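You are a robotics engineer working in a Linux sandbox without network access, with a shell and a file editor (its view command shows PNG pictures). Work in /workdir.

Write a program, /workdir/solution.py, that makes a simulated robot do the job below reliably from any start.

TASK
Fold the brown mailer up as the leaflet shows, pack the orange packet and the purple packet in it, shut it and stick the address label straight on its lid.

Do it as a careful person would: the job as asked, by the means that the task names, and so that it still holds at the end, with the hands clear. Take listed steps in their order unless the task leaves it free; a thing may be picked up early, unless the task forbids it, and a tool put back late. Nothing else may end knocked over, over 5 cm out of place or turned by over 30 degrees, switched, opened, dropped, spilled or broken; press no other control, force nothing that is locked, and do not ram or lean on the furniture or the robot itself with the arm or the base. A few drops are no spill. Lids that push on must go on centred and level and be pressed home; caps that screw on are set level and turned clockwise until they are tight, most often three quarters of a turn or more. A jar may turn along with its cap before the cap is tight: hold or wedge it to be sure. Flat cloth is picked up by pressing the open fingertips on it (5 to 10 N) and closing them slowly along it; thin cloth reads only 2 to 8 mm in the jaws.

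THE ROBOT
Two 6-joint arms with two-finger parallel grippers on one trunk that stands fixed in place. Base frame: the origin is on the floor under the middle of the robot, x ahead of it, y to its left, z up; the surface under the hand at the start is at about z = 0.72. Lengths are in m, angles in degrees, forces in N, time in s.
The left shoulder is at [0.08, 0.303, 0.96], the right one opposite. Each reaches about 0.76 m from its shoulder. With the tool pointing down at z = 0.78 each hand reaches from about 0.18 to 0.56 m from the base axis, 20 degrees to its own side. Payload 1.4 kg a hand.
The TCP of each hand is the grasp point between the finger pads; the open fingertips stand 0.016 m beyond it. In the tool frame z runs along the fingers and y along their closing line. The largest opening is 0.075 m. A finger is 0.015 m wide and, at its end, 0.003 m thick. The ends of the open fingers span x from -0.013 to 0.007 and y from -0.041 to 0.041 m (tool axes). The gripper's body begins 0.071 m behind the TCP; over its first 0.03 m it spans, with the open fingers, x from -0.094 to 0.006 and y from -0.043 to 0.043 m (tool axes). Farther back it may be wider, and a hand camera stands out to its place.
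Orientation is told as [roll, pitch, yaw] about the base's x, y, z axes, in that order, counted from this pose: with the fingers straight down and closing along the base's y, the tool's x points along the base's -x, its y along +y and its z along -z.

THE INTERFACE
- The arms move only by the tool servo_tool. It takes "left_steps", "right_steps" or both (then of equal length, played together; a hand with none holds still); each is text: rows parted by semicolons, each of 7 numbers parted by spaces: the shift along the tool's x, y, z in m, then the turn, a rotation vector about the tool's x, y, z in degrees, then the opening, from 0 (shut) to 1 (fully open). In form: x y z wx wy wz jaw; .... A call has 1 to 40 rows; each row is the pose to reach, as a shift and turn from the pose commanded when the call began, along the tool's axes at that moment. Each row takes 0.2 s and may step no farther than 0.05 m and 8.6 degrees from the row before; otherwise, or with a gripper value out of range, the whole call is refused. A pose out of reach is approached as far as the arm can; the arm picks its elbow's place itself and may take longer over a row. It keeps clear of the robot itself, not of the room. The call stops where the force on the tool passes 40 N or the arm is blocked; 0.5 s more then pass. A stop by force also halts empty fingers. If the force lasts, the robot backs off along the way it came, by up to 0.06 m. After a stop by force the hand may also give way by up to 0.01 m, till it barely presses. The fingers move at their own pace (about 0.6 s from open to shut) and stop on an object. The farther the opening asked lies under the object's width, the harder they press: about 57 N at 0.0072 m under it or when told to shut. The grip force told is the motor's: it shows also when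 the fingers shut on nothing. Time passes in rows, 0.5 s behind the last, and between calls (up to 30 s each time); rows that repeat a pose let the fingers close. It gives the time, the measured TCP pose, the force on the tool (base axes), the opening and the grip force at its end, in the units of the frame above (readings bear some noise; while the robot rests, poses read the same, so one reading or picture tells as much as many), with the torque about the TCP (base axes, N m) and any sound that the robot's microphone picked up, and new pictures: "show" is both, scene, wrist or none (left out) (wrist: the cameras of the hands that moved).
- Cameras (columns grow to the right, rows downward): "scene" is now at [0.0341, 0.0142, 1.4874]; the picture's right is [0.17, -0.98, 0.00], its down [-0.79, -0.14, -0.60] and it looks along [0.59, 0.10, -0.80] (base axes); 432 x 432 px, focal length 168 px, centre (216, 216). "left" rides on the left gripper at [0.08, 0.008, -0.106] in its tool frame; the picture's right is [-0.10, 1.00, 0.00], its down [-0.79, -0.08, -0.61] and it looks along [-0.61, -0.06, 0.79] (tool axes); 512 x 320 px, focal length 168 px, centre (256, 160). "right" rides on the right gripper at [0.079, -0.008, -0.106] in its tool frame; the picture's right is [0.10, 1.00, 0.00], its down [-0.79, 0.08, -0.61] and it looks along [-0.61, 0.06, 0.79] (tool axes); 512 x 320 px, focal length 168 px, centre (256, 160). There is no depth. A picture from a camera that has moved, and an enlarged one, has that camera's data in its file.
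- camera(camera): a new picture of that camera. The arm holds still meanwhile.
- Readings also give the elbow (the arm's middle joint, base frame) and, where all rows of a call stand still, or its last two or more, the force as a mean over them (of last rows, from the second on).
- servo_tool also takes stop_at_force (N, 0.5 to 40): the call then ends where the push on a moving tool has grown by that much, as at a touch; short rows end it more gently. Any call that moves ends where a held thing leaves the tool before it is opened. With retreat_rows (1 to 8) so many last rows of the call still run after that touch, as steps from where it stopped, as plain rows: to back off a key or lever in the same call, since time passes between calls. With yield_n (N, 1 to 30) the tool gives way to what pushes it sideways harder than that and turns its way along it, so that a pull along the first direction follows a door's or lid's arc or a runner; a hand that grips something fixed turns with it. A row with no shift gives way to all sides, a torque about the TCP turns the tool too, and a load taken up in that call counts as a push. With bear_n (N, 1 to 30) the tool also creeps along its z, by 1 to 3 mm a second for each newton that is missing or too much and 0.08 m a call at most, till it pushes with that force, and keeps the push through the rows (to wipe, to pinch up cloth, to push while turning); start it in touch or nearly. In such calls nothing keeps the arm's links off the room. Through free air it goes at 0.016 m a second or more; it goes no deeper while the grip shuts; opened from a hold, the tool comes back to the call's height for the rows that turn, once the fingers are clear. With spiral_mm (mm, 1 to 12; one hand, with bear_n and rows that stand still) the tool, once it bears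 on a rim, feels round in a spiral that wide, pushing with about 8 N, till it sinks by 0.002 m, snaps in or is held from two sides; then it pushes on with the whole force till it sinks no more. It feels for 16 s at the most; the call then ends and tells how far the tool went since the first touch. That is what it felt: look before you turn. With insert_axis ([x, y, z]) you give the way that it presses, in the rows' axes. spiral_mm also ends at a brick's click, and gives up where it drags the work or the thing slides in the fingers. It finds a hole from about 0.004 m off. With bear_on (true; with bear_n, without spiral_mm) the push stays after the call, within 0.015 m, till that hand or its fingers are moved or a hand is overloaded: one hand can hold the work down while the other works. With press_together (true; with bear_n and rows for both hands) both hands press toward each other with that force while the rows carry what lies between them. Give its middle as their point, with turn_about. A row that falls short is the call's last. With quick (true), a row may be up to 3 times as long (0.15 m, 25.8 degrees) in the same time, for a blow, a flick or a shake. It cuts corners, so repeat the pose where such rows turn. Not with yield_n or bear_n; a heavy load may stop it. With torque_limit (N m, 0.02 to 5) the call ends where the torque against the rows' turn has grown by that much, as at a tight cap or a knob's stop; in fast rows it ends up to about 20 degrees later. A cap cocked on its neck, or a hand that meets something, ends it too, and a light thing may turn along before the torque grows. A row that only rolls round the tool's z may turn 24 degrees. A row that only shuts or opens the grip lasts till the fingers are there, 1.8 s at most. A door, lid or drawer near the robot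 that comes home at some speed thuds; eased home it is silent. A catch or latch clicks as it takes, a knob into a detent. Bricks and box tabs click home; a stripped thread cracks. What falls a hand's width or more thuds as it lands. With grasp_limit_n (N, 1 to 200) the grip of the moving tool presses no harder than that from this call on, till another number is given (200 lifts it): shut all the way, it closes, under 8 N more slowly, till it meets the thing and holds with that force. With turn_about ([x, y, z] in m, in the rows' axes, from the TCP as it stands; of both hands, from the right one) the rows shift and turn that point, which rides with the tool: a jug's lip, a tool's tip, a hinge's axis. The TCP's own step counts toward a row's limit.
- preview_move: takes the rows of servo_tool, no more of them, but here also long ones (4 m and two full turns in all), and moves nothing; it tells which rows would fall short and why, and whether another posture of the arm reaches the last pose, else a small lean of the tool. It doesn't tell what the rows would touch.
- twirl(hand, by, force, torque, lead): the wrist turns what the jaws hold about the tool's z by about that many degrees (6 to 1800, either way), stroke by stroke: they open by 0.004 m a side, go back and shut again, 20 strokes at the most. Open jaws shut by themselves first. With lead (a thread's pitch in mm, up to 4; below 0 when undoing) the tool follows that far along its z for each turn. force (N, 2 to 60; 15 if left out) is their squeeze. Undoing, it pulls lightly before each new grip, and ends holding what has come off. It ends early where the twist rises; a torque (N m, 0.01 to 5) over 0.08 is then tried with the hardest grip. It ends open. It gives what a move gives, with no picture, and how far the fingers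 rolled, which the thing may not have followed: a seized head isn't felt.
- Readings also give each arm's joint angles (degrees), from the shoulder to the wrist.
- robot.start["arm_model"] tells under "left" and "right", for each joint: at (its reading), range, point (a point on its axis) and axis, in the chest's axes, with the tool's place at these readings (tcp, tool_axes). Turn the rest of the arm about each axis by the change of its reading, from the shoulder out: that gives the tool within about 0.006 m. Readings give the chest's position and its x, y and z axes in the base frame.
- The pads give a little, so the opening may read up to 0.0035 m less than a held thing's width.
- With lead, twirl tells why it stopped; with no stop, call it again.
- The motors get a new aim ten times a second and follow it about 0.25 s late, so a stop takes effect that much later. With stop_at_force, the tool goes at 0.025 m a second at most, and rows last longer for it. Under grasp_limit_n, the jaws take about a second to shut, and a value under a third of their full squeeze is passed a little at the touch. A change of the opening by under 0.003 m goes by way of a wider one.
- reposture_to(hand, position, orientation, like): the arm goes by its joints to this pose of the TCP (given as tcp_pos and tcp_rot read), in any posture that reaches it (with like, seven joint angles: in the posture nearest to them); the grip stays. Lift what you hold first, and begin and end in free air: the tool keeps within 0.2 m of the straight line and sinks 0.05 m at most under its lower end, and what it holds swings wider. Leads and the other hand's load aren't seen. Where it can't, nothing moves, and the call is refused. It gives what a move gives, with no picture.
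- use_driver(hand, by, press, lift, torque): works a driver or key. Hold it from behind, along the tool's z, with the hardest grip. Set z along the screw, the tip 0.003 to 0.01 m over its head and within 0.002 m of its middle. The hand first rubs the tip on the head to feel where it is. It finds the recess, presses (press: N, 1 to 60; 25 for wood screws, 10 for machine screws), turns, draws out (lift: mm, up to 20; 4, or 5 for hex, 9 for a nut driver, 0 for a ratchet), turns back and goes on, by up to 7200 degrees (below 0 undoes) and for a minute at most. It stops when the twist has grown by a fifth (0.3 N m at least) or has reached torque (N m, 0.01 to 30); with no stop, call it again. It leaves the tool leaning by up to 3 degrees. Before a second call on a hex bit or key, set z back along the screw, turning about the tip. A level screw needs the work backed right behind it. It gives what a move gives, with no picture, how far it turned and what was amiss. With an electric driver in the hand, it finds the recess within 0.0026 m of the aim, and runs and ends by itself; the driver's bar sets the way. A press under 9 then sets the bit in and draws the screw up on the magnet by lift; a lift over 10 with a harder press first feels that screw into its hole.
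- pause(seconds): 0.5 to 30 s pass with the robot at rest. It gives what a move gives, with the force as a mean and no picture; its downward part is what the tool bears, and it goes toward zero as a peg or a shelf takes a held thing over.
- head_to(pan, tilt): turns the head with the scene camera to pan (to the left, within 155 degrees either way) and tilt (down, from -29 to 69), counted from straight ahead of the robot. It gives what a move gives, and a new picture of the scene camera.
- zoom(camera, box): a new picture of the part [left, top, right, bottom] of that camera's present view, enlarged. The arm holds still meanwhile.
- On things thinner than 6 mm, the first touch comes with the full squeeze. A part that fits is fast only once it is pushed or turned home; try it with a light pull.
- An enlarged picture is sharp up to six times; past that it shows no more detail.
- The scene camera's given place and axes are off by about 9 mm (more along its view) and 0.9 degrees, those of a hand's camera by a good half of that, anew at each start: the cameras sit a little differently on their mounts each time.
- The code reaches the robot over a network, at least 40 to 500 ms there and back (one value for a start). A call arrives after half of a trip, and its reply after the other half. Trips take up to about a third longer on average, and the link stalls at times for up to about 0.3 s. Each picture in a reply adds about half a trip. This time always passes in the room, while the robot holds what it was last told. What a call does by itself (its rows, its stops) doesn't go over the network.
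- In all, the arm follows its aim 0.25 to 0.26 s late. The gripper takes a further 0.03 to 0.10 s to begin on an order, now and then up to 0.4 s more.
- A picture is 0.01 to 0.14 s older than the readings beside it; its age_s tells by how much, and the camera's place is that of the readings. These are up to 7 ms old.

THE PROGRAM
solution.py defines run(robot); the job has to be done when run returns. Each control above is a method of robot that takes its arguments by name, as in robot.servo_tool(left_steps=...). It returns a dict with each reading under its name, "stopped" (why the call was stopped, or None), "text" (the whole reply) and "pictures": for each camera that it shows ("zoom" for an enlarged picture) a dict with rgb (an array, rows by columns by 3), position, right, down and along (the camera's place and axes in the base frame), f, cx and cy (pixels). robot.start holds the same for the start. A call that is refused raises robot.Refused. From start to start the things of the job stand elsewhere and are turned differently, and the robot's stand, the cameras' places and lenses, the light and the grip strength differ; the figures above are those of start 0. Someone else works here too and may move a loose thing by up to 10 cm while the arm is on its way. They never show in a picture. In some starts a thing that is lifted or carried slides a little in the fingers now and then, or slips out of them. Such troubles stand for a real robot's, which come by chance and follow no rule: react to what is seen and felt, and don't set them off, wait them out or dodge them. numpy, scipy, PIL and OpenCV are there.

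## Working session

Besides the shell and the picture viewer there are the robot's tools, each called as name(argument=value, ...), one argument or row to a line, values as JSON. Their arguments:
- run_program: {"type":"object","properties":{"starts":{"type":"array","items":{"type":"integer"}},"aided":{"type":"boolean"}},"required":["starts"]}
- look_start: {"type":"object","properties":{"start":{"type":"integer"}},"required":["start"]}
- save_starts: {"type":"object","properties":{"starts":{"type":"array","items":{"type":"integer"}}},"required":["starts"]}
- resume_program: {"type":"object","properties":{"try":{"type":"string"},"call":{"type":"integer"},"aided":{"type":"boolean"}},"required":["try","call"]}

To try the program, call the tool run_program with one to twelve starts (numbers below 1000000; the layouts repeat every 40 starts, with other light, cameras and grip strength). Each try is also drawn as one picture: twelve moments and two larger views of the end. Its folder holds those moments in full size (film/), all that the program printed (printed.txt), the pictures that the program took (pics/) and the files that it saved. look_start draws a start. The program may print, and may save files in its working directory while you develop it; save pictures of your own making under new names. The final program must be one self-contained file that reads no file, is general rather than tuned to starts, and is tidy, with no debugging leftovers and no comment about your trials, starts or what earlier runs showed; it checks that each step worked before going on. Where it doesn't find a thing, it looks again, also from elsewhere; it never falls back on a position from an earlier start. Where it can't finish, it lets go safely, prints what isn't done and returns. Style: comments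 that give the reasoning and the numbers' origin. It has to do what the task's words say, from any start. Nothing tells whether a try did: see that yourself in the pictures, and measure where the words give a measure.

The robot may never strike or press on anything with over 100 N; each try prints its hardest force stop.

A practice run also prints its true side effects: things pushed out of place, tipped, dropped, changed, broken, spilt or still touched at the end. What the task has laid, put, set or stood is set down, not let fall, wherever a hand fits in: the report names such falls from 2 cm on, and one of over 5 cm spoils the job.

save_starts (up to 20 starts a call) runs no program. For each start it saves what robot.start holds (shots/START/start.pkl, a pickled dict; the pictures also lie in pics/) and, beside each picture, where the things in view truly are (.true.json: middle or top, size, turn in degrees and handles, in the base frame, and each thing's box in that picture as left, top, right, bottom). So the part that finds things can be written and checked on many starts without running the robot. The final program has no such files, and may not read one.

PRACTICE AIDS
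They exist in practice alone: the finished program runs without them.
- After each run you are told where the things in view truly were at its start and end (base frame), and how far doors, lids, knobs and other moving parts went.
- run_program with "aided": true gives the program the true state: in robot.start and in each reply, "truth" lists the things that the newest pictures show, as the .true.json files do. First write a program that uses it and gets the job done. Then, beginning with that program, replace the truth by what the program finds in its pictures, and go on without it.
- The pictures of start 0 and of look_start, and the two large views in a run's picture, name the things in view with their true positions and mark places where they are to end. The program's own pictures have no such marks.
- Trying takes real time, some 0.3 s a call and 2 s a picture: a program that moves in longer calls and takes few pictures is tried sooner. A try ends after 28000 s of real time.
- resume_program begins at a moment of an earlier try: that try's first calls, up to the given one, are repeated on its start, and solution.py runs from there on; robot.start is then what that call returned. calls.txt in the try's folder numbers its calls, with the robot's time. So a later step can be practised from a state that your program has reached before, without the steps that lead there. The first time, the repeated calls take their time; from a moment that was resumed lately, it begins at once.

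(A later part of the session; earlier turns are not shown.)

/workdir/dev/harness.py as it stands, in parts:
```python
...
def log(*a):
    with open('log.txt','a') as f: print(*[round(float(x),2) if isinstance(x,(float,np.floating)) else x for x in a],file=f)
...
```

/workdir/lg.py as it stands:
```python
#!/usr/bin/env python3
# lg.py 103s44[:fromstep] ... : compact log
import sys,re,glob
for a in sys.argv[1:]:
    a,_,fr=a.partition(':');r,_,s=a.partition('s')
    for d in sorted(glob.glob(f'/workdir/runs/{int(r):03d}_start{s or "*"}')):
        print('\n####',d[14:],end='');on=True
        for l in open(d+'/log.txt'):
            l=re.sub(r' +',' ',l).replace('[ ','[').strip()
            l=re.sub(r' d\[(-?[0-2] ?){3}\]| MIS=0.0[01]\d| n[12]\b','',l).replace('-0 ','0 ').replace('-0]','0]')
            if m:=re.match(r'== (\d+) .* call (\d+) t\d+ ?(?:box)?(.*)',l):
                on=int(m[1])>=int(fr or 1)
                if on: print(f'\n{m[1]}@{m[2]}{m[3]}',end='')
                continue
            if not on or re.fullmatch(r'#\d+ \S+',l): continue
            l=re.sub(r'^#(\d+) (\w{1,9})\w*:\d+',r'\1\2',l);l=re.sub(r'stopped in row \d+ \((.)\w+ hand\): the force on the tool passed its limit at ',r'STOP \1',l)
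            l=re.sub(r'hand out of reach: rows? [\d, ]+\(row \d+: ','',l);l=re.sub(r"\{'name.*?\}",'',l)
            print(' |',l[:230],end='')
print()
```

run_program(
  starts=[43,45,46,47,53,54,57,61,66,73],
  aided=true,
)

```text
start 43: the program ran to its end; ended at 939 s after 444 calls; force stops 0; side effects: ord mailer is still touched; picture: runs/130_start43/film.png
truly, at the start (base frame, m): brown mailer middle [0.45, -0.208, 0.721], turned 12.0 degrees; orange packet middle [0.48, 0.285, 0.728], turned 177.0 degrees; brown mailer inside top [0.449, -0.204, 0.723], turned 12.0 degrees; purple packet middle [0.553, 0.083, 0.728], turned 143.0 degrees; address label middle [0.468, -0.42, 0.795], turned -90.0 degrees; brown mailer tuck flap middle [0.403, 0.02, 0.721], turned to -0.0 degrees (shut 90.0, open 0.0); brown mailer left outer wall middle [0.341, -0.231, 0.721], turned to -0.0 degrees (shut 90.0, open 0.0); brown mailer left wall top middle [0.311, -0.237, 0.721], turned to 0.0 degrees (shut 90.0, open 0.0); brown mailer left lid wing middle [0.328, -0.071, 0.721], turned to 0.0 degrees (shut 90.0, open 0.0); brown mailer left inner wall middle [0.281, -0.243, 0.721], turned to 0.0 degrees (shut 90.0, open 0.0); brown mailer left back ear middle [0.333, -0.152, 0.721], turned to 0.0 degrees (shut 90.0, open 0.0); brown mailer lid middle [0.418, -0.053, 0.721], turned to -0.0 degrees (shut 90.0, open 0.0); brown mailer left front ear middle [0.365, -0.306, 0.721], turned to -0.0 degrees (shut 90.0, open 0.0); brown mailer back wall middle [0.434, -0.13, 0.721], turned to -0.0 degrees (shut 90.0, open 0.0); brown mailer front wall middle [0.466, -0.286, 0.721], turned to 0.0 degrees (shut 90.0, open 0.0); brown mailer right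 lid wing middle [0.508, -0.034, 0.721], turned to 0.0 degrees (shut 90.0, open 0.0)
truly, at the end (base frame, m): brown mailer middle [0.386, 0.036, 0.721], turned -89.0 degrees; orange packet middle [0.48, 0.303, 0.728], turned 180.0 degrees; brown mailer inside top [0.39, 0.036, 0.723], turned -89.0 degrees; purple packet middle [0.639, 0.23, 0.728], turned 150.0 degrees; brown mailer left inner wall middle [0.384, 0.112, 0.751], turned to 98.2 degrees (shut 90.0, open 0.0); brown mailer left outer wall middle [0.384, 0.119, 0.749], turned to 89.5 degrees (shut 90.0, open 0.0); brown mailer left back ear middle [0.416, 0.116, 0.75], turned to 89.4 degrees (shut 90.0, open 0.0); brown mailer back wall middle [0.441, 0.037, 0.749], turned to 84.7 degrees (shut 90.0, open 0.0); brown mailer left wall top middle [0.384, 0.116, 0.777], turned to 81.0 degrees (shut 90.0, open 0.0); brown mailer front wall middle [0.331, 0.035, 0.749], turned to 85.8 degrees (shut 90.0, open 0.0); brown mailer lid middle [0.447, 0.037, 0.827], turned to 0.8 degrees (shut 90.0, open 0.0); brown mailer right back ear middle [0.419, -0.045, 0.75], turned to 85.8 degrees (shut 90.0, open 0.0); brown mailer right lid wing middle [0.449, -0.055, 0.828], turned to 0.3 degrees (shut 90.0, open 0.0); brown mailer left lid wing middle [0.445, 0.129, 0.828], turned to 1.2 degrees (shut 90.0, open 0.0); brown mailer right front ear middle [0.355, -0.045, 0.749], turned to 89.8 degrees (shut 90.0, open 0.0); brown mailer right inner wall middle [0.389, -0.136, 0.722], turned to 0.1 degrees (shut 90.0, open 0.0)
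truly, parts that move: brown mailer tuck flap turns from 90 (shut) to 0 (open) degrees: -0 at the start, -1.5 to 0.4 on the way, -1.4 at the end; brown mailer left outer wall turns from 90 (shut) to 0 (open) degrees: -0 at the start, -0.1 to 91 on the way, 89.5 at the end; brown mailer left wall top turns from 90 (shut) to 0 (open) degrees: 0 at the start, -0.3 to 96.9 on the way, 81 at the end; brown mailer left lid wing turns from 90 (shut) to 0 (open) degrees: 0 at the start, -0.1 to 4.7 on the way, 1.2 at the end; brown mailer left inner wall turns from 90 (shut) to 0 (open) degrees: 0 at the start, -5 to 101.7 on the way, 98.2 at the end; brown mailer left back ear turns from 90 (shut) to 0 (open) degrees: 0 at the start, -16.5 to 148.2 on the way, 89.4 at the end; brown mailer lid turns from 90 (shut) to 0 (open) degrees: -0 at the start, -0.1 to 10.9 on the way, 0.8 at the end; brown mailer left front ear turns from 90 (shut) to 0 (open) degrees: -0 at the start, -25.8 to 156.2 on the way, 89.4 at the end

start 45: the program ran to its end; ended at 1072 s after 501 calls; force stops 34, the hardest at 62 N; side effects: none; picture: runs/130_start45/film.png
truly, at the start (base frame, m): brown mailer middle [0.425, 0.038, 0.721], turned -88.0 degrees; orange packet middle [0.342, 0.403, 0.728], turned 167.0 degrees; brown mailer inside top [0.429, 0.038, 0.723], turned -88.0 degrees; purple packet middle [0.547, 0.319, 0.728], turned 10.0 degrees; address label middle [0.346, -0.329, 0.795], turned -65.0 degrees; brown mailer right front ear middle [0.35, -0.067, 0.721], turned to -0.0 degrees (shut 90.0, open 0.0); brown mailer front wall middle [0.346, 0.035, 0.721], turned to 0.0 degrees (shut 90.0, open 0.0); brown mailer left front ear middle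 [0.343, 0.138, 0.721], turned to -0.0 degrees (shut 90.0, open 0.0); brown mailer right outer wall middle [0.429, -0.073, 0.721], turned to -0.0 degrees (shut 90.0, open 0.0); brown mailer left inner wall middle [0.42, 0.21, 0.721], turned to 0.0 degrees (shut 90.0, open 0.0); brown mailer right wall top middle [0.43, -0.104, 0.721], turned to 0.0 degrees (shut 90.0, open 0.0); brown mailer left wall top middle [0.421, 0.18, 0.721], turned to 0.0 degrees (shut 90.0, open 0.0); brown mailer left outer wall middle [0.422, 0.149, 0.721], turned to -0.0 degrees (shut 90.0, open 0.0); brown mailer right inner wall middle [0.431, -0.134, 0.721], turned to 0.0 degrees (shut 90.0, open 0.0); brown mailer left back ear middle [0.501, 0.143, 0.721], turned to 0.0 degrees (shut 90.0, open 0.0); brown mailer right back ear middle [0.507, -0.062, 0.721], turned to 0.0 degrees (shut 90.0, open 0.0)
truly, at the end (base frame, m): brown mailer middle [0.4, -0.012, 0.721], turned -67.0 degrees; purple packet middle [0.401, -0.015, 0.747], turned -68.0 degrees; address label middle [0.396, -0.296, 0.795], turned -60.0 degrees; die spring middle [0.31, -0.584, 0.73], turned -90.0 degrees; label feeder middle [0.39, -0.308, 0.757], turned -66.0 degrees; side guide middle [0.4, -0.56, 0.728], turned -90.0 degrees; die spring middle [0.31, -0.636, 0.73], turned -90.0 degrees; pin cap middle [0.33, 0.635, 0.738], turned -47.0 degrees; side guide middle [0.4, -0.61, 0.728], turned -90.0 degrees; axle cap middle [0.395, 0.634, 0.742], turned 81.0 degrees; die spring middle [0.31, -0.688, 0.73], turned -90.0 degrees; pressure bar middle [0.405, -0.67, 0.726], turned -90.0 degrees; feed block middle [0.505, -0.575, 0.738], turned -90.0 degrees; bobbin cradle middle [0.415, 0.68, 0.73], turned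 -90.0 degrees; die spring middle [0.31, -0.74, 0.73], turned -90.0 degrees; paper bobbin middle [0.47, 0.71, 0.777], turned -118.0 degrees
truly, parts that move: brown mailer right front ear turns from 90 (shut) to 0 (open) degrees: -0 at the start, -28.5 to 154.2 on the way, 89.4 at the end; brown mailer front wall turns from 90 (shut) to 0 (open) degrees: 0 at the start, 0 to 147 on the way, 86.4 at the end; brown mailer left front ear turns from 90 (shut) to 0 (open) degrees: -0 at the start, -28.5 to 157.9 on the way, 89.4 at the end; brown mailer right outer wall turns from 90 (shut) to 0 (open) degrees: -0 at the start, -0.7 to 90.5 on the way, 89.5 at the end; brown mailer left inner wall turns from 90 (shut) to 0 (open) degrees: 0 at the start, -3.5 to 99.3 on the way, 97.6 at the end; brown mailer right wall top turns from 90 (shut) to 0 (open) degrees: 0 at the start, -0.6 to 91.3 on the way, 81.2 at the end; brown mailer left wall top turns from 90 (shut) to 0 (open) degrees: 0 at the start, -0.4 to 90.6 on the way, 81.6 at the end; brown mailer left outer wall turns from 90 (shut) to 0 (open) degrees: -0 at the start, -0.1 to 91.1 on the way, 89.5 at the end

start 46: the program ran to its end; ended at 1028 s after 512 calls; force stops 0; side effects: none; picture: runs/130_start46/film.png
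truly, at the start (base frame, m): brown mailer middle [0.409, 0.051, 0.721], turned 177.0 degrees; orange packet middle [0.338, 0.323, 0.728], turned 137.0 degrees; brown mailer inside top [0.409, 0.047, 0.723], turned 177.0 degrees; purple packet middle [0.56, 0.264, 0.728], turned 38.0 degrees; address label middle [0.495, -0.254, 0.795], turned -83.0 degrees; brown mailer right back ear middle [0.302, -0.022, 0.721], turned to 0.0 degrees (shut 90.0, open 0.0); brown mailer right lid wing middle [0.309, -0.103, 0.721], turned to 0.0 degrees (shut 90.0, open 0.0); brown mailer right wall top middle [0.267, 0.058, 0.721], turned to -0.0 degrees (shut 90.0, open 0.0); brown mailer right outer wall middle [0.298, 0.057, 0.721], turned to -0.0 degrees (shut 90.0, open 0.0); brown mailer right inner wall middle [0.237, 0.06, 0.721], turned to -0.0 degrees (shut 90.0, open 0.0); brown mailer back wall middle [0.405, -0.029, 0.721], turned to -0.0 degrees (shut 90.0, open 0.0); brown mailer lid middle [0.401, -0.107, 0.721], turned to -0.0 degrees (shut 90.0, open 0.0); pin cap middle [0.33, 0.635, 0.738], turned -47.0 degrees; brown mailer tuck flap middle [0.397, -0.182, 0.721], turned to -0.0 degrees (shut 90.0, open 0.0); brown mailer right front ear middle [0.31, 0.135, 0.721], turned to -0.0 degrees (shut 90.0, open 0.0); axle cap middle [0.395, 0.634, 0.742], turned 81.0 degrees
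truly, at the end (base frame, m): address label middle [0.656, -0.196, 0.72], turned -111.0 degrees; die spring middle [0.31, -0.584, 0.73], turned -90.0 degrees; pin cap middle [0.33, 0.635, 0.738], turned -47.0 degrees; die spring middle [0.31, -0.636, 0.73], turned -90.0 degrees; side guide middle [0.4, -0.56, 0.728], turned -90.0 degrees; axle cap middle [0.395, 0.634, 0.742], turned 81.0 degrees; side guide middle [0.4, -0.61, 0.728], turned -90.0 degrees; die spring middle [0.31, -0.688, 0.73], turned -90.0 degrees; wooden hub middle [0.34, 0.715, 0.746], turned -118.0 degrees; pressure bar middle [0.405, -0.67, 0.726], turned -90.0 degrees; feed block middle [0.505, -0.575, 0.738], turned -90.0 degrees; bobbin cradle middle [0.415, 0.68, 0.73], turned -90.0 degrees; die spring middle [0.31, -0.74, 0.73], turned -90.0 degrees; paper bobbin middle [0.47, 0.71, 0.777], turned -118.0 degrees; pressure bar middle [0.405, -0.73, 0.726], turned -90.0 degrees; slotted cheek middle [0.52, -0.665, 0.749], turned -90.0 degrees
truly, parts that move: brown mailer right back ear turns from 90 (shut) to 0 (open) degrees: 0 at the start, -25.7 to 154.2 on the way, 89.4 at the end; brown mailer right lid wing turns from 90 (shut) to 0 (open) degrees: 0 at the start, -0.2 to 161.3 on the way, 91.8 at the end; brown mailer right wall top turns from 90 (shut) to 0 (open) degrees: -0 at the start, -0.5 to 98.7 on the way, 86.3 at the end; brown mailer right outer wall turns from 90 (shut) to 0 (open) degrees: -0 at the start, -0.2 to 90.5 on the way, 89.5 at the end; brown mailer right inner wall turns from 90 (shut) to 0 (open) degrees: -0 at the start, -2.9 to 99.2 on the way, 92.9 at the end; brown mailer back wall turns from 90 (shut) to 0 (open) degrees: -0 at the start, -0.2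 to 147.1 on the way, 88.5 at the end; brown mailer lid turns from 90 (shut) to 0 (open) degrees: -0 at the start, -5.1 to 94.2 on the way, 94.1 at the end; brown mailer tuck flap turns from 90 (shut) to 0 (open) degrees: -0 at the start, -0.7 to 125.5 on the way, 85 at the end

start 47: the program ran to its end; ended at 1404 s after 605 calls; force stops 2, the hardest at 40 N; side effects: none; picture: runs/130_start47/film.png
truly, at the start (base frame, m): brown mailer middle [0.349, -0.099, 0.721], turned -102.0 degrees; orange packet middle [0.34, 0.253, 0.728], turned -144.0 degrees; brown mailer inside top [0.353, -0.1, 0.723], turned -102.0 degrees; purple packet middle [0.603, 0.149, 0.728], turned 100.0 degrees; address label middle [0.411, -0.373, 0.795], turned -103.0 degrees; brown mailer right outer wall middle [0.326, -0.207, 0.721], turned to -0.0 degrees (shut 90.0, open 0.0); brown mailer right wall top middle [0.319, -0.238, 0.721], turned to 0.0 degrees (shut 90.0, open 0.0); brown mailer left front ear middle [0.294, 0.018, 0.721], turned to -0.0 degrees (shut 90.0, open 0.0); brown mailer right back ear middle [0.405, -0.216, 0.721], turned to 0.0 degrees (shut 90.0, open 0.0); brown mailer right inner wall middle [0.313, -0.267, 0.721], turned to 0.0 degrees (shut 90.0, open 0.0); brown mailer right front ear middle [0.251, -0.183, 0.721], turned to -0.0 degrees (shut 90.0, open 0.0); brown mailer left wall top middle [0.379, 0.04, 0.721], turned to 0.0 degrees (shut 90.0, open 0.0); brown mailer left inner wall middle [0.385, 0.069, 0.721], turned to 0.0 degrees (shut 90.0, open 0.0); brown mailer back wall middle [0.428, -0.116, 0.721], turned to -0.0 degrees (shut 90.0, open 0.0); brown mailer left outer wall middle [0.373, 0.01,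 0.721], turned to -0.0 degrees (shut 90.0, open 0.0); brown mailer front wall middle [0.271, -0.082, 0.721], turned to 0.0 degrees (shut 90.0, open 0.0)
truly, at the end (base frame, m): brown mailer middle [0.401, -0.027, 0.721], turned -68.0 degrees; orange packet middle [0.405, -0.031, 0.731], turned 113.0 degrees; purple packet middle [0.401, -0.035, 0.747], turned 113.0 degrees; address label middle [0.408, -0.045, 0.776], turned -68.0 degrees; pin cap middle [0.28, 0.535, 0.738], turned -47.0 degrees; axle cap middle [0.345, 0.534, 0.742], turned 81.0 degrees; wooden hub middle [0.29, 0.615, 0.746], turned -118.0 degrees; bobbin cradle middle [0.365, 0.58, 0.73], turned -90.0 degrees; paper bobbin middle [0.42, 0.61, 0.777], turned -118.0 degrees; label feeder middle [0.458, -0.384, 0.757], turned -103.0 degrees; die spring middle [0.26, -0.684, 0.73], turned -90.0 degrees; side guide middle [0.35, -0.66, 0.728], turned -90.0 degrees; side guide middle [0.35, -0.71, 0.728], turned -90.0 degrees; die spring middle [0.26, -0.736, 0.73], turned -90.0 degrees; feed block middle [0.455, -0.675, 0.738], turned -90.0 degrees; die spring middle [0.26, -0.788, 0.73], turned -90.0 degrees
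truly, parts that move: brown mailer right outer wall turns from 90 (shut) to 0 (open) degrees: -0 at the start, -0.2 to 90.5 on the way, 89.5 at the end; brown mailer right wall top turns from 90 (shut) to 0 (open) degrees: 0 at the start, -0.6 to 97.9 on the way, 86.8 at the end; brown mailer left front ear turns from 90 (shut) to 0 (open) degrees: -0 at the start, -29.5 to 155.9 on the way, 89.4 at the end; brown mailer right back ear turns from 90 (shut) to 0 (open) degrees: 0 at the start, -15.8 to 149.7 on the way, 89.4 at the end; brown mailer right inner wall turns from 90 (shut) to 0 (open) degrees: 0 at the start, -2.3 to 100.6 on the way, 92.4 at the end; brown mailer right front ear turns from 90 (shut) to 0 (open) degrees: -0 at the start, -29.5 to 149.3 on the way, 89.4 at the end; brown mailer left wall top turns from 90 (shut) to 0 (open) degrees: 0 at the start, -0.4 to 97.5 on the way, 93.1 at the end; brown mailer left inner wall turns from 90 (shut) to 0 (open) degrees: 0 at the start, -3.2 to 97.5 on the way, 86.2 at the end

start 53: the program ran to its end; ended at 1154 s after 500 calls; force stops 3, the hardest at 43 N; side effects: none; picture: runs/130_start53/film.png
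truly, at the start (base frame, m): brown mailer middle [0.344, -0.01, 0.721], turned -70.0 degrees; orange packet middle [0.4, 0.353, 0.728], turned -8.0 degrees; brown mailer inside top [0.347, -0.009, 0.723], turned -70.0 degrees; purple packet middle [0.435, 0.238, 0.728], turned -112.0 degrees; address label middle [0.508, -0.332, 0.795], turned -69.0 degrees; brown mailer left back ear middle [0.383, 0.113, 0.721], turned to 0.0 degrees (shut 90.0, open 0.0); brown mailer left inner wall middle [0.286, 0.152, 0.721], turned to 0.0 degrees (shut 90.0, open 0.0); brown mailer left wall top middle [0.296, 0.124, 0.721], turned to 0.0 degrees (shut 90.0, open 0.0); brown mailer left outer wall middle [0.306, 0.095, 0.721], turned to -0.0 degrees (shut 90.0, open 0.0); brown mailer left lid wing middle [0.463, 0.13, 0.721], turned to 0.0 degrees (shut 90.0, open 0.0); brown mailer right front ear middle [0.304, -0.133, 0.721], turned to -0.0 degrees (shut 90.0, open 0.0); brown mailer right outer wall middle [0.381, -0.115, 0.721], turned to -0.0 degrees (shut 90.0, open 0.0); brown mailer front wall middle [0.269, -0.037, 0.721], turned to 0.0 degrees (shut 90.0, open 0.0); brown mailer right wall top middle [0.391, -0.144, 0.721], turned to 0.0 degrees (shut 90.0, open 0.0); brown mailer left front ear middle [0.235, 0.06, 0.721], turned to -0.0 degrees (shut 90.0, open 0.0); brown mailer right inner wall middle [0.401, -0.172, 0.721], turned to 0.0 degrees (shut 90.0, open 0.0)
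truly, at the end (base frame, m): brown mailer middle [0.377, 0.003, 0.721], turned -64.0 degrees; purple packet middle [0.38, -0.003, 0.747], turned 117.0 degrees; address label middle [0.388, -0.013, 0.776], turned -64.0 degrees; pin cap middle [0.28, 0.535, 0.738], turned -47.0 degrees; axle cap middle [0.345, 0.534, 0.742], turned 81.0 degrees; wooden hub middle [0.29, 0.615, 0.746], turned -118.0 degrees; bobbin cradle middle [0.365, 0.58, 0.73], turned -90.0 degrees; paper bobbin middle [0.42, 0.61, 0.777], turned -118.0 degrees; side guide middle [0.35, -0.66, 0.728], turned -90.0 degrees; die spring middle [0.26, -0.684, 0.73], turned -90.0 degrees; side guide middle [0.35, -0.71, 0.728], turned -90.0 degrees; die spring middle [0.26, -0.736, 0.73], turned -90.0 degrees; feed block middle [0.455, -0.675, 0.738], turned -90.0 degrees; label feeder middle [0.553, -0.315, 0.757], turned -69.0 degrees; die spring middle [0.26, -0.788, 0.73], turned -90.0 degrees; pressure bar middle [0.355, -0.77, 0.726], turned -90.0 degrees
truly, parts that move: brown mailer left back ear turns from 90 (shut) to 0 (open) degrees: 0 at the start, -18.6 to 152 on the way, 89.4 at the end; brown mailer left inner wall turns from 90 (shut) to 0 (open) degrees: 0 at the start, -5.4 to 99.9 on the way, 86.2 at the end; brown mailer left wall top turns from 90 (shut) to 0 (open) degrees: 0 at the start, -0.2 to 96.7 on the way, 93 at the end; brown mailer left outer wall turns from 90 (shut) to 0 (open) degrees: -0 at the start, -0 to 91.5 on the way, 89.5 at the end; brown mailer left lid wing turns from 90 (shut) to 0 (open) degrees: 0 at the start, -0.1 to 165.9 on the way, 97 at the end; brown mailer right front ear turns from 90 (shut) to 0 (open) degrees: -0 at the start, -26.3 to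 150.3 on the way, 89.4 at the end; brown mailer right outer wall turns from 90 (shut) to 0 (open) degrees: -0 at the start, -2.8 to 90.5 on the way, 89.5 at the end; brown mailer front wall turns from 90 (shut) to 0 (open) degrees: 0 at the start, 0 to 145.7 on the way, 85.7 at the end

start 54: the program ran to its end; ended at 1065 s after 524 calls; force stops 2, the hardest at 43 N; side effects: none; picture: runs/130_start54/film.png
truly, at the start (base frame, m): brown mailer middle [0.465, 0.026, 0.721], turned -77.0 degrees; orange packet middle [0.438, 0.325, 0.728], turned -102.0 degrees; brown mailer inside top [0.469, 0.026, 0.723], turned -77.0 degrees; purple packet middle [0.619, 0.279, 0.728], turned 6.0 degrees; address label middle [0.515, -0.308, 0.795], turned -69.0 degrees; brown mailer right front ear middle [0.411, -0.092, 0.721], turned to -0.0 degrees (shut 90.0, open 0.0); brown mailer left front ear middle [0.366, 0.109, 0.721], turned to -0.0 degrees (shut 90.0, open 0.0); brown mailer front wall middle [0.387, 0.008, 0.721], turned to 0.0 degrees (shut 90.0, open 0.0); brown mailer right outer wall middle [0.489, -0.083, 0.721], turned to -0.0 degrees (shut 90.0, open 0.0); brown mailer left wall top middle [0.435, 0.164, 0.721], turned to 0.0 degrees (shut 90.0, open 0.0); brown mailer right wall top middle [0.496, -0.113, 0.721], turned to 0.0 degrees (shut 90.0, open 0.0); brown mailer left inner wall middle [0.428, 0.194, 0.721], turned to 0.0 degrees (shut 90.0, open 0.0); brown mailer left outer wall middle [0.441, 0.134, 0.721], turned to -0.0 degrees (shut 90.0, open 0.0); brown mailer right inner wall middle [0.502, -0.142, 0.721], turned to 0.0 degrees (shut 90.0, open 0.0); brown mailer left back ear middle [0.52, 0.143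, 0.721], turned to 0.0 degrees (shut 90.0, open 0.0); brown mailer right back ear middle [0.564, -0.058, 0.721], turned to 0.0 degrees (shut 90.0, open 0.0)
truly, at the end (base frame, m): brown mailer middle [0.4, -0.016, 0.721], turned -67.0 degrees; purple packet middle [0.399, -0.02, 0.747], turned -67.0 degrees; address label middle [0.41, -0.034, 0.776], turned -67.0 degrees; die spring middle [0.36, -0.634, 0.73], turned -90.0 degrees; axle cap middle [0.445, 0.584, 0.742], turned 81.0 degrees; wooden hub middle [0.39, 0.665, 0.746], turned -118.0 degrees; side guide middle [0.45, -0.61, 0.728], turned -90.0 degrees; die spring middle [0.36, -0.686, 0.73], turned -90.0 degrees; side guide middle [0.45, -0.66, 0.728], turned -90.0 degrees; bobbin cradle middle [0.465, 0.63, 0.73], turned -90.0 degrees; die spring middle [0.36, -0.738, 0.73], turned -90.0 degrees; paper bobbin middle [0.52, 0.66, 0.777], turned -118.0 degrees; label feeder middle [0.56, -0.291, 0.757], turned -69.0 degrees; pressure bar middle [0.455, -0.72, 0.726], turned -90.0 degrees; feed block middle [0.555, -0.625, 0.738], turned -90.0 degrees; die spring middle [0.36, -0.79, 0.73], turned -90.0 degrees
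truly, parts that move: brown mailer right front ear turns from 90 (shut) to 0 (open) degrees: -0 at the start, -38 to 152.9 on the way, 89.4 at the end; brown mailer left front ear turns from 90 (shut) to 0 (open) degrees: -0 at the start, -38 to 155.4 on the way, 89.4 at the end; brown mailer front wall turns from 90 (shut) to 0 (open) degrees: 0 at the start, 0 to 149.1 on the way, 88.3 at the end; brown mailer right outer wall turns from 90 (shut) to 0 (open) degrees: -0 at the start, -0.3 to 90.5 on the way, 89.5 at the end; brown mailer left wall top turns from 90 (shut) to 0 (open) degrees: 0 at the start, -0.4 to 99.3 on the way, 81.8 at the end; brown mailer right wall top turns from 90 (shut) to 0 (open) degrees: 0 at the start, -0.5 to 98.9 on the way, 83.4 at the end; brown mailer left inner wall turns from 90 (shut) to 0 (open) degrees: 0 at the start, -5.6 to 109.7 on the way, 97.4 at the end; brown mailer left outer wall turns from 90 (shut) to 0 (open) degrees: -0 at the start, -0.1 to 90.7 on the way, 89.5 at the end

start 57: the program ran to its end; ended at 324 s after 200 calls; force stops 0; side effects: ord mailer is still touched; ord mailer back is still touched; picture: runs/130_start57/film.png
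truly, at the start (base frame, m): brown mailer middle [0.335, -0.021, 0.721], turned -108.0 degrees; orange packet middle [0.264, 0.206, 0.728], turned 83.0 degrees; brown mailer inside top [0.338, -0.022, 0.723], turned -108.0 degrees; purple packet middle [0.362, 0.287, 0.728], turned -130.0 degrees; address label middle [0.292, -0.333, 0.795], turned -57.0 degrees; brown mailer right outer wall middle [0.301, -0.127, 0.721], turned to -0.0 degrees (shut 90.0, open 0.0); brown mailer right wall top middle [0.291, -0.156, 0.721], turned to 0.0 degrees (shut 90.0, open 0.0); brown mailer right inner wall middle [0.282, -0.185, 0.721], turned to 0.0 degrees (shut 90.0, open 0.0); brown mailer right back ear middle [0.378, -0.143, 0.721], turned to 0.0 degrees (shut 90.0, open 0.0); brown mailer right front ear middle [0.228, -0.095, 0.721], turned to -0.0 degrees (shut 90.0, open 0.0); brown mailer left front ear middle [0.291, 0.101, 0.721], turned to -0.0 degrees (shut 90.0, open 0.0); brown mailer back wall middle [0.411, -0.045, 0.721], turned to -0.0 degrees (shut 90.0, open 0.0); brown mailer front wall middle [0.259, 0.003, 0.721], turned to 0.0 degrees (shut 90.0, open 0.0); label feeder middle [0.332, -0.306, 0.757], turned -57.0 degrees; brown mailer left wall top middle [0.378, 0.114, 0.721], turned to 0.0 degrees (shut 90.0, open 0.0); brown mailer left outer wall middle [0.368, 0.085, 0.721], turned to -0.0 degrees (shut 90.0, open 0.0)
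truly, at the end (base frame, m): brown mailer middle [0.323, 0.058, 0.721], turned -93.0 degrees; orange packet middle [0.318, 0.374, 0.728], turned 106.0 degrees; brown mailer inside top [0.327, 0.058, 0.723], turned -93.0 degrees; purple packet middle [0.396, 0.342, 0.728], turned -130.0 degrees; address label middle [0.292, -0.333, 0.795], turned -57.0 degrees; brown mailer right back ear middle [0.396, -0.049, 0.722], turned to 0.3 degrees (shut 90.0, open 0.0); brown mailer back wall middle [0.403, 0.054, 0.721], turned to -0.0 degrees (shut 90.0, open 0.0); brown mailer right outer wall middle [0.318, -0.053, 0.722], turned to 0.1 degrees (shut 90.0, open 0.0); brown mailer right wall top middle [0.316, -0.084, 0.722], turned to -0.3 degrees (shut 90.0, open 0.0); brown mailer right lid wing middle [0.477, -0.042, 0.722], turned to 0.2 degrees (shut 90.0, open 0.0); brown mailer right inner wall middle [0.314, -0.114, 0.722], turned to 0.3 degrees (shut 90.0, open 0.0); brown mailer lid middle [0.481, 0.05, 0.721], turned to 0.0 degrees (shut 90.0, open 0.0); brown mailer right front ear middle [0.242, -0.041, 0.733], turned to 0.1 degrees (shut 90.0, open 0.0); brown mailer front wall middle [0.247, 0.062, 0.734], turned to 26.9 degrees (shut 90.0, open 0.0); brown mailer left inner wall middle [0.332, 0.23, 0.722], turned to 0.2 degrees (shut 90.0, open 0.0); brown mailer left wall top middle [0.33, 0.2, 0.722], turned to -0.2 degrees (shut 90.0, open 0.0)
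truly, parts that move: brown mailer right outer wall turns from 90 (shut) to 0 (open) degrees: -0 at the start, -0.1 to 0.3 on the way, 0.1 at the end; brown mailer right wall top turns from 90 (shut) to 0 (open) degrees: 0 at the start, -0.3 to 0 on the way, -0.3 at the end; brown mailer right inner wall turns from 90 (shut) to 0 (open) degrees: 0 at the start, 0 to 0.3 on the way, 0.3 at the end; brown mailer right back ear turns from 90 (shut) to 0 (open) degrees: 0 at the start, 0 to 0.3 on the way, 0.3 at the end; brown mailer right front ear turns from 90 (shut) to 0 (open) degrees: -0 at the start, -0 to 0.2 on the way, 0.1 at the end; brown mailer left front ear turns from 90 (shut) to 0 (open) degrees: -0 at the start, -0 to -0 on the way, 0 at the end; brown mailer back wall turns from 90 (shut) to 0 (open) degrees: -0 at the start, -0.2 to 0.1 on the way, -0 at the end; brown mailer front wall turns from 90 (shut) to 0 (open) degrees: 0 at the start, 0 to 58.1 on the way, 26.9 at the end

start 61: the program ran to its end; ended at 1131 s after 484 calls; force stops 4, the hardest at 47 N; side effects: none; picture: runs/130_start61/film.png
truly, at the start (base frame, m): brown mailer middle [0.485, 0.009, 0.721], turned -85.0 degrees; orange packet middle [0.417, 0.356, 0.728], turned 116.0 degrees; brown mailer inside top [0.489, 0.009, 0.723], turned -85.0 degrees; purple packet middle [0.666, 0.241, 0.728], turned -150.0 degrees; address label middle [0.463, -0.274, 0.795], turned -94.0 degrees; die spring middle [0.36, -0.584, 0.73], turned -90.0 degrees; brown mailer left front ear middle [0.398, 0.104, 0.721], turned to -0.0 degrees (shut 90.0, open 0.0); side guide middle [0.45, -0.56, 0.728], turned -90.0 degrees; die spring middle [0.36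, -0.636, 0.73], turned -90.0 degrees; brown mailer left inner wall middle [0.47, 0.18, 0.721], turned to 0.0 degrees (shut 90.0, open 0.0); brown mailer left wall top middle [0.472, 0.15, 0.721], turned to 0.0 degrees (shut 90.0, open 0.0); brown mailer left outer wall middle [0.475, 0.12, 0.721], turned to -0.0 degrees (shut 90.0, open 0.0); brown mailer front wall middle [0.406, 0.002, 0.721], turned to 0.0 degrees (shut 90.0, open 0.0); side guide middle [0.45, -0.61, 0.728], turned -90.0 degrees; die spring middle [0.36, -0.688, 0.73], turned -90.0 degrees; label feeder middle [0.511, -0.277, 0.757], turned -94.0 degrees
truly, at the end (base frame, m): brown mailer middle [0.386, -0.015, 0.721], turned -67.0 degrees; purple packet middle [0.39, -0.02, 0.747], turned 112.0 degrees; address label middle [0.396, -0.031, 0.776], turned -67.0 degrees; die spring middle [0.36, -0.584, 0.73], turned -90.0 degrees; die spring middle [0.36, -0.636, 0.73], turned -90.0 degrees; pin cap middle [0.38, 0.635, 0.738], turned -47.0 degrees; side guide middle [0.45, -0.56, 0.728], turned -90.0 degrees; die spring middle [0.36, -0.688, 0.73], turned -90.0 degrees; side guide middle [0.45, -0.61, 0.728], turned -90.0 degrees; axle cap middle [0.445, 0.634, 0.742], turned 81.0 degrees; label feeder middle [0.511, -0.277, 0.757], turned -94.0 degrees; pressure bar middle [0.455, -0.67, 0.726], turned -90.0 degrees; die spring middle [0.36, -0.74, 0.73], turned -90.0 degrees; bobbin cradle middle [0.465, 0.68, 0.73], turned -90.0 degrees; feed block middle [0.555, -0.575, 0.738], turned -90.0 degrees; pressure bar middle [0.455, -0.73, 0.726], turned -90.0 degrees
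truly, parts that move: brown mailer left front ear turns from 90 (shut) to 0 (open) degrees: -0 at the start, -28.5 to 153.7 on the way, 89.4 at the end; brown mailer left inner wall turns from 90 (shut) to 0 (open) degrees: 0 at the start, -3.3 to 110.1 on the way, 85.7 at the end; brown mailer left wall top turns from 90 (shut) to 0 (open) degrees: 0 at the start, -0.3 to 98.9 on the way, 93.6 at the end; brown mailer left outer wall turns from 90 (shut) to 0 (open) degrees: -0 at the start, -0.1 to 90.7 on the way, 89.5 at the end; brown mailer front wall turns from 90 (shut) to 0 (open) degrees: 0 at the start, 0 to 147 on the way, 86.1 at the end; brown mailer left back ear turns from 90 (shut) to 0 (open) degrees: 0 at the start, -22.9 to 152.7 on the way, 89.4 at the end; brown mailer back wall turns from 90 (shut) to 0 (open) degrees: -0 at the start, -0 to 146.2 on the way, 87.7 at the end; brown mailer right front ear turns from 90 (shut) to 0 (open) degrees: -0 at the start, -28.5 to 151.9 on the way, 89.4 at the end

start 66: the program ran to its end; ended at 1376 s after 556 calls; force stops 1, the hardest at 40 N; side effects: none; picture: runs/130_start66/film.png
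truly, at the start (base frame, m): brown mailer middle [0.487, 0.09, 0.721], turned 57.0 degrees; orange packet middle [0.573, 0.487, 0.728], turned -154.0 degrees; brown mailer inside top [0.484, 0.092, 0.723], turned 57.0 degrees; purple packet middle [0.446, 0.356, 0.728], turned 130.0 degrees; address label middle [0.558, -0.204, 0.795], turned -104.0 degrees; brown mailer left inner wall middle [0.394, -0.055, 0.721], turned to 0.0 degrees (shut 90.0, open 0.0); brown mailer left back ear middle [0.366, 0.046, 0.721], turned to 0.0 degrees (shut 90.0, open 0.0); brown mailer left wall top middle [0.41, -0.029, 0.721], turned to 0.0 degrees (shut 90.0, open 0.0); brown mailer left lid wing middle [0.304, 0.099, 0.721], turned to 0.0 degrees (shut 90.0, open 0.0); brown mailer left outer wall middle [0.427, -0.003, 0.721], turned to -0.0 degrees (shut 90.0, open 0.0); brown mailer tuck flap middle [0.292, 0.217, 0.721], turned to -0.0 degrees (shut 90.0, open 0.0); brown mailer lid middle [0.354, 0.176, 0.721], turned to -0.0 degrees (shut 90.0, open 0.0); brown mailer right lid wing middle [0.404, 0.253, 0.721], turned to 0.0 degrees (shut 90.0, open 0.0); brown mailer back wall middle [0.42, 0.133, 0.721], turned to -0.0 degrees (shut 90.0, open 0.0); brown mailer left front ear middle [0.497, -0.039, 0.721], turned to -0.0 degrees (shut 90.0, open 0.0); brown mailer right back ear middle [0.477, 0.219, 0.721], turned to 0.0 degrees (shut 90.0, open 0.0)
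truly, at the end (base frame, m): brown mailer middle [0.392, -0.017, 0.721], turned -64.0 degrees; purple packet middle [0.393, -0.019, 0.747], turned 116.0 degrees; address label middle [0.401, -0.033, 0.776], turned -64.0 degrees; die spring middle [0.36, -0.534, 0.73], turned -90.0 degrees; die spring middle [0.36, -0.586, 0.73], turned -90.0 degrees; side guide middle [0.45, -0.51, 0.728], turned -90.0 degrees; die spring middle [0.36, -0.638, 0.73], turned -90.0 degrees; side guide middle [0.45, -0.56, 0.728], turned -90.0 degrees; die spring middle [0.36, -0.69, 0.73], turned -90.0 degrees; pressure bar middle [0.455, -0.62, 0.726], turned -90.0 degrees; pressure bar middle [0.455, -0.68, 0.726], turned -90.0 degrees; feed block middle [0.555, -0.525, 0.738], turned -90.0 degrees; slotted cheek middle [0.57, -0.615, 0.749], turned -90.0 degrees; bobbin cradle middle [0.465, 0.73, 0.73], turned -90.0 degrees; brown mailer right front ear middle [0.4, -0.103, 0.749], turned to 89.4 degrees (shut 90.0, open 0.0)
truly, parts that move: brown mailer left inner wall turns from 90 (shut) to 0 (open) degrees: 0 at the start, -5.4 to 98.5 on the way, 96.1 at the end; brown mailer left back ear turns from 90 (shut) to 0 (open) degrees: 0 at the start, -14.4 to 148.3 on the way, 89.4 at the end; brown mailer left wall top turns from 90 (shut) to 0 (open) degrees: 0 at the start, -0.2 to 96.9 on the way, 83.1 at the end; brown mailer left lid wing turns from 90 (shut) to 0 (open) degrees: 0 at the start, 0 to 167 on the way, 97.4 at the end; brown mailer left outer wall turns from 90 (shut) to 0 (open) degrees: -0 at the start, -0.1 to 90.9 on the way, 89.5 at the end; brown mailer tuck flap turns from 90 (shut) to 0 (open) degrees: -0 at the start, -0.9 to 124.1 on the way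, 86 at the end; brown mailer lid turns from 90 (shut) to 0 (open) degrees: -0 at the start, -5.3 to 93.6 on the way, 93.2 at the end; brown mailer right lid wing turns from 90 (shut) to 0 (open) degrees: 0 at the start, 0 to 159.8 on the way, 91.6 at the end

start 73: the program ran to its end; ended at 1208 s after 632 calls; force stops 0; side effects: none; picture: runs/130_start73/film.png
truly, at the start (base frame, m): brown mailer middle [0.355, -0.185, 0.721], turned 34.0 degrees; orange packet middle [0.398, 0.129, 0.728], turned 166.0 degrees; brown mailer inside top [0.353, -0.182, 0.723], turned 34.0 degrees; purple packet middle [0.557, 0.116, 0.728], turned -31.0 degrees; address label middle [0.36, -0.419, 0.795], turned -95.0 degrees; axle cap middle [0.345, 0.484, 0.742], turned 81.0 degrees; paper bobbin middle [0.42, 0.56, 0.777], turned -118.0 degrees; pin cap middle [0.28, 0.485, 0.738], turned -47.0 degrees; bobbin cradle middle [0.365, 0.53, 0.73], turned -90.0 degrees; wooden hub middle [0.29, 0.565, 0.746], turned -118.0 degrees; brown mailer left outer wall middle [0.263, -0.247, 0.721], turned to -0.0 degrees (shut 90.0, open 0.0); brown mailer left front ear middle [0.314, -0.308, 0.721], turned to -0.0 degrees (shut 90.0, open 0.0); brown mailer left wall top middle [0.238, -0.264, 0.721], turned to 0.0 degrees (shut 90.0, open 0.0); brown mailer left inner wall middle [0.212, -0.281, 0.721], turned to 0.0 degrees (shut 90.0, open 0.0); brown mailer front wall middle [0.4, -0.252, 0.721], turned to 0.0 degrees (shut 90.0, open 0.0); brown mailer left back ear middle [0.226, -0.177, 0.721], turned to 0.0 degrees (shut 90.0, open 0.0)
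truly, at the end (base frame, m): brown mailer middle [0.398, -0.004, 0.721], turned -66.0 degrees; purple packet middle [0.399, -0.008, 0.747], turned -66.0 degrees; address label middle [0.409, -0.022, 0.776], turned -66.0 degrees; pin cap middle [0.28, 0.485, 0.738], turned -47.0 degrees; wooden hub middle [0.29, 0.565, 0.746], turned -118.0 degrees; axle cap middle [0.345, 0.484, 0.742], turned 81.0 degrees; label feeder middle [0.408, -0.423, 0.757], turned -95.0 degrees; bobbin cradle middle [0.365, 0.53, 0.73], turned -90.0 degrees; paper bobbin middle [0.42, 0.56, 0.777], turned -118.0 degrees; side guide middle [0.35, -0.71, 0.728], turned -90.0 degrees; die spring middle [0.26, -0.734, 0.73], turned -90.0 degrees; side guide middle [0.35, -0.76, 0.728], turned -90.0 degrees; die spring middle [0.26, -0.786, 0.73], turned -90.0 degrees; feed block middle [0.455, -0.725, 0.738], turned -90.0 degrees; brown mailer right front ear middle [0.403, -0.09, 0.749], turned to 89.4 degrees (shut 90.0, open 0.0)
truly, parts that move: brown mailer left outer wall turns from 90 (shut) to 0 (open) degrees: -0 at the start, -0 to 91 on the way, 89.5 at the end; brown mailer left front ear turns from 90 (shut) to 0 (open) degrees: -0 at the start, -27.3 to 158.1 on the way, 89.4 at the end; brown mailer left wall top turns from 90 (shut) to 0 (open) degrees: 0 at the start, 0 to 98.9 on the way, 91.4 at the end; brown mailer left inner wall turns from 90 (shut) to 0 (open) degrees: 0 at the start, -3.8 to 99.7 on the way, 87.8 at the end; brown mailer front wall turns from 90 (shut) to 0 (open) degrees: 0 at the start, 0 to 146 on the way, 86.6 at the end; brown mailer left back ear turns from 90 (shut) to 0 (open) degrees: 0 at the start, -24.5 to 149.2 on the way, 89.4 at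 the end; brown mailer lid turns from 90 (shut) to 0 (open) degrees: -0 at the start, -4.7 to 95.2 on the way, 95 at the end; brown mailer back wall turns from 90 (shut) to 0 (open) degrees: -0 at the start, -0.2 to 146.7 on the way, 87.6 at the end
```

```bash
cd /workdir; cat > sum.sh <<'E'
#!/bin/bash
cd /workdir; N=${1:-$(ls runs | tail -1 | cut -c1-3)}; for d in runs/${N}_*; do echo $d $(grep "^==" $d/log.txt | tail -1) $(grep -E "^EXC|^label" $d/log.txt | cut -c1-70); done
E
chmod +x sum.sh; ./sum.sh
```

```text
runs/130_start43 == 10 raise the right wall call 368 t756 box [383 30] -89 EXC Failed('the right side wall does not come up') ['raise_side:for _
runs/130_start45 == 18 stick the label on call 385 t914 box [375 46] -88 EXC Failed('the label does not go on') ['stick_label:for _ in attempts
runs/130_start46 == 18 stick the label on call 454 t966 box [391 59] -85 EXC Failed('the label is not to be seen') ['stick_label:grip = take_la
runs/130_start47 == 19 END call 604 t1403 box [400 -19] -67 label [19.3 -0.3] -0.0 {'name': 'address label', 'centre': [0.408, -0.
runs/130_start53 == 19 END call 499 t1153 box [391 -12] -66 label [19.2 2.9] 0.0 {'name': 'address label', 'centre': [0.388, -0.0
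runs/130_start54 == 19 END call 523 t1064 box [397 -20] -68 label [20.5 2.2] -0.0 {'name': 'address label', 'centre': [0.41, -0.0
runs/130_start57 == 2 raise the front wall call 90 t121 box [318 58] -91 EXC Failed('the front wall does not stay up') ['raise_front_wall:for a
runs/130_start61 == 19 END call 483 t1130 box [393 -16] -67 label [18.6 3. ] -0.0 {'name': 'address label', 'centre': [0.396, -0.
runs/130_start66 == 19 END call 555 t1375 box [398 -19] -64 label [18.3 1.1] 0.0 {'name': 'address label', 'centre': [0.401, -0.0
runs/130_start73 == 19 END call 631 t1207 box [400 -11] -68 label [20.9 2.7] 0.0 {'name': 'address label', 'centre': [0.409, -0.0
```

```bash
cd /workdir; cat src/88_label.py; ./lg.py 130s45:17 | cut -c1-900; ./lg.py 130s46:18| cut -c1-600
```

```text
# --------------------------------------------------------------- the label
# Its frame stands on the table under its middle; it is fed out toward -y.

LID_HEIGHT = 55.5
LABEL_PLACE = Pose((18, 1, 0))      # on the lid, a little right of its middle, as in the leaflet
LABEL_PITCH = 50                    # flatter than this, the gripper's body would meet the table
LABEL_BITE = 14                     # how much of the label lies between the pads


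def holding_label(frame, grip, y, z, opening=0.0, pitch=LABEL_PITCH, depth=0.0):
    """The waypoint that has the lower pad at (0, y, z) of `frame`, `depth` from its tip, and the label
    pointing along +y and `pitch` degrees down. `grip` is the hand's pose in the label's frame."""
    return frame @ Pose((0, y, z), rx(-pitch)) @ grip.shifted((0, 35 - LABEL_BITE + depth, opening / 2)), opening


def label_grip(hand, label):
    """Fingers one above the other, turned aside in the label's plane if the robot's stand is in the way."""
    def grip(swing):
        return Pose((0, LABEL_BITE - 35, 0), rz(swing) @ rx(-90) @ rz(90 - 90 * SIDE[hand]))

    def merit(swing):
        poses = [holding_label(label, grip(swing), y, FEEDER_HEIGHT + z)[0] for y, z in ((-50, -10), (-15, 5), (0, 85))]
        # The corners of the gripper's body, of its camera and of the wrist have to stay beyond x = 130.
        nearest = min((pose @ [(-94, 0, -122), (100, 0, -148), (-44, 0, -205)])[:, 0].min() for pose in poses)
        return min(*(reach_room(hand, pose) for pose in poses), (nearest - 130) / 2, 14) - abs(swing) / 8

    return grip(max(range(-30, 31, 10), key=merit))


def take_label(rig, hand, label):
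    """The label's free end stands 21 mm out from the feeder. The lower finger bends it up, so that
    the hand can grip it from above, and the hand peels the rest off the backing."""
    def under_edge(angle, opening, back=0.0, up=0.0):
        return holding_label(label, grip, -14 - 21 * cos(angle) - back, FEEDER_HEIGHT + 21 * sin(angle) + up, opening, depth=LABEL_BITE)

    for _ in attempts(4, "the label does not stay where it was seen"):
        label = find_label(rig, label)
        grip = label_grip(hand, label)
        rig.move(25, **{hand: under_edge(0, 36, 22, 60)})
        picture = rig.hand_picture(hand)
        _, contrast = match_outline(picture, white(picture), LABEL_SHAPE, (FEEDER_HEIGHT,), label.p, (8, 8), 0.7,
                                    label.yaw + np.arange(-5, 6))
        if contrast > 0.5:
            break
        rig.park(hand)
    rig.move(20, **{hand: under_edge(0, 36, 22)})
    rig.settle(hand, *under_edge(0, 36, 4))
    rig.move(6, **{hand: [under_edge(angle, 36) for angle in (0, 25, LABEL_PITCH)]})
    rig.move(6, rest=3, **{hand: under_edge(LABEL_PITCH, 0)})
    rig.move(5, **{hand: [under_edge(LABEL_PITCH, 0, -y, z) for y, z in ((5, 15), (12, 30), (15, 50), (15, 80))]})
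    return grip


def see_label(rig, plane, height=0.0):
    """The label's pose in a plane, near that plane's origin, or None."""
    picture = rig.close_up(plane @ (0, 0, height), 130)
    pose, contrast = match_outline(picture, white(picture), LABEL_SHAPE, (height,), (0, 0), (35, 35), 0.7, range(-30, 31), plane)
    return pose if contrast > 0.6 else None


def lay_label(bench, hand, grip):
    """The label hangs straight on from the pads, 56 mm of it. Its far edge is set on the lid first,
    and the rest laid down from there. The other hand presses that end on and then holds the
    mailer, which weighs less than it takes to peel the lower finger off the glue."""
    def holding(y, z, *more):
        return holding_label(bench.box @ LABEL_PLACE, grip, y, LID_HEIGHT + z, *more)

    rig, helper = bench.rig, OTHER[hand]
    middle = bench.mirrored(helper, LABEL_PLACE).p + LID_HEIGHT * Z
    far_end, behind = Pose(middle + 21 * Y, stance(180, 24, 4)), Pose(middle + (10, 43, 0), stance(150, 48, 23))
    rig.move(20, **{hand: holding(-4, 60)})
    for y, z in ((-4, 42), (-14, 27), (-19, 14), (-21, 7)):
        rig.settle(hand, *holding(y, z))
    bench.go({helper: [(far_end.shifted(by), 8) for by in ((100, 10, 60), (0, 0, 40), (0, 0, 12))]})
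    bench.go({helper: [(far_end, 8)] + [(far_end.shifted(-2 * Z), 8, -6 * Z)] * 4 + [(far_end.shifted(10 * Z), 8)]}, 5)
    hold_down(bench, helper, behind, way=[behind.shifted(25 * Z)], is_held=True, force=7)
    rig.move(6, **{hand: [holding(-23, 5, opening, pitch) for pitch, opening in ((60, 10), (75, 20), (85, 20))]
                   + [holding(-52, 8, 24, 85), holding(-62, 20, 24, 80)]})
    rig.move(20, **{hand: holding(-75, 70, 24, 65)})
    rig.park(hand)
    bench.let_go(helper)


def press_label(bench, hand, label):
    """Dab it down all over; wiping would drag the mailer along."""
    spots = [bench.mirrored(hand, label @ Pose((0, y, LID_HEIGHT))).p for y in (0, 10, 20, 29, -10, -20, -29)]
    for opening in (8, 42):
        poses = [Pose(spot, stance(90, 0, -20)) for spot in spots]
        bench.go({hand: [(poses[0].shifted(30 * Z), opening)]})
        bench.has_moved()
        bench.go({hand: [(pose.shifted(z * Z), opening, -force * Z) for pose in poses
                         for z, force in ((7, 0), (0, 5), (0, 5), (7, 0))]}, 8)
    bench.go({hand: [poses[0].shifted(60 * Z)]})


def stick_label(bench):
    rig, held = bench.rig, None
    rig.park(*HANDS)
    label = find_label(rig)
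    hand = nearer_hand(label.p[1])
    # The wrist only rolls far enough if the mailer's front is turned toward that shoulder.
    bench.home = on_table(max(400, bench.table.edge + 75), 25 * SIDE[hand], -90 - 26 * SIDE[hand])
    for _ in attempts(4, "the label does not go on"):
        bench.look()
        square_up(bench, 16)
        rig.park(*HANDS)
        # A label that was held and is not on the lid may still be on the finger.
        if not held:
            grip = take_label(rig, hand, label)
        # Held nearly level, the label shows the scene camera how it sits in the fingers.
        rig.move(20, **{hand: [holding_label(bench.box @ LABEL_PLACE, grip, -16, z, pitch=pitch)
                               for z, pitch in ((150, LABEL_PITCH), (90, 20))]})
        held = see_label(rig, rig.tip(hand) @ grip.inverse())
        if held:
            bench.look()
            lay_label(bench, hand, held.inverse() @ rig.tip(hand))
        rig.park(*HANDS)
        bench.look()
        stuck = see_label(rig, bench.box @ LABEL_PLACE, LID_HEIGHT + 2)
        if stuck:
            break
    press_label(bench, hand, bench.box.inverse() @ stuck)
    rig.park(hand)



#### 130_start45
17@323 [384 46] -89 | 336shut_mail d[3 -5 0] Lid=35. Tk=37 | 337has_moved mv[-2 4 0] | 360shut_mail Tk=71 | 383shut_mail d[-1 12 0] Lid=88/96 Tk=90/83 | 384has_moved mv[2 -12 0]
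18@385 [375 46] -88 | #387 match likeliest:1 [334 -332] 108 c0.84 | #388 find label [333 -333] 113 c0.92 | 389stick_lab Lw=92 | 403square_up mv[-6 -2 -5] | #407 match take_label:11 [328 -336] -67 c0.91 d[-2 -4 0] | ! limit 413 stick_label:15 right 1 of 20 | #414 match see_label:3 [379 -52] -90 c0.06 d[-226 115 -28] tilt2 | #417 match see_label:3 [448 -57] -54 c0.00 d[-188 175 8] tilt2 | #421 match likeliest:1 [382 -304] 120 c0.87 | #422 find label [383 -304] 119 c0.95 n3 tilt2 | #424 match take_label:11 [380 -306] -61 c0.94 d[-1 -4 1] tilt2 | ! 425 take_label:16 STOP r40 N | ! 427 take_label:17 STOP r40 N | ! limit 439 stick_label:15 right 1 of 18 | #440 match see_label:3 [379 -52] -96 c0.06 d[-225 116 -34] | #445 match see_label:3 [448 -57] -54 c0.00 d[-188 175 8] | #449 match likeliest:1 [382 -304] 120 c0.87 | #450 find label [383 -303] 119 c0.95 n3 | #452 match take_label:11 [379 -306

#### 130_start46
18@454 [391 59] -85 | #456 match likeliest:1 [494 -252] 96 c0.86 | #457 find label [493 -251] 97 c0.93 | 458stick_lab Lid=92 Tk=86 Lw=92 | 472square_up mv[-16 0 0] Lt=82/85 Li=98/94 Ri=98/93 | #476 match take_label:11 [490 -253] -84 c0.94 d[1 -4 -1] | ! limit 482 stick_label:15 right 1 of 18 | #483 match see_label:3 [374 -32] -78 c0.00 d[-51 -320 32] | #486 match see_label:3 [382 -66] -49 c0.00 d[-22 -299 61] | #490 match likeliest:1 [590 -168] 60 c0.56 | #493 match likeliest:1 [190 -264] 168 c0.48 | #495 match likeliest:1 [590 -168] 60 c0.55 | #497 match likeliest:1 [254 -416] 0 c0.42 | #499 
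```

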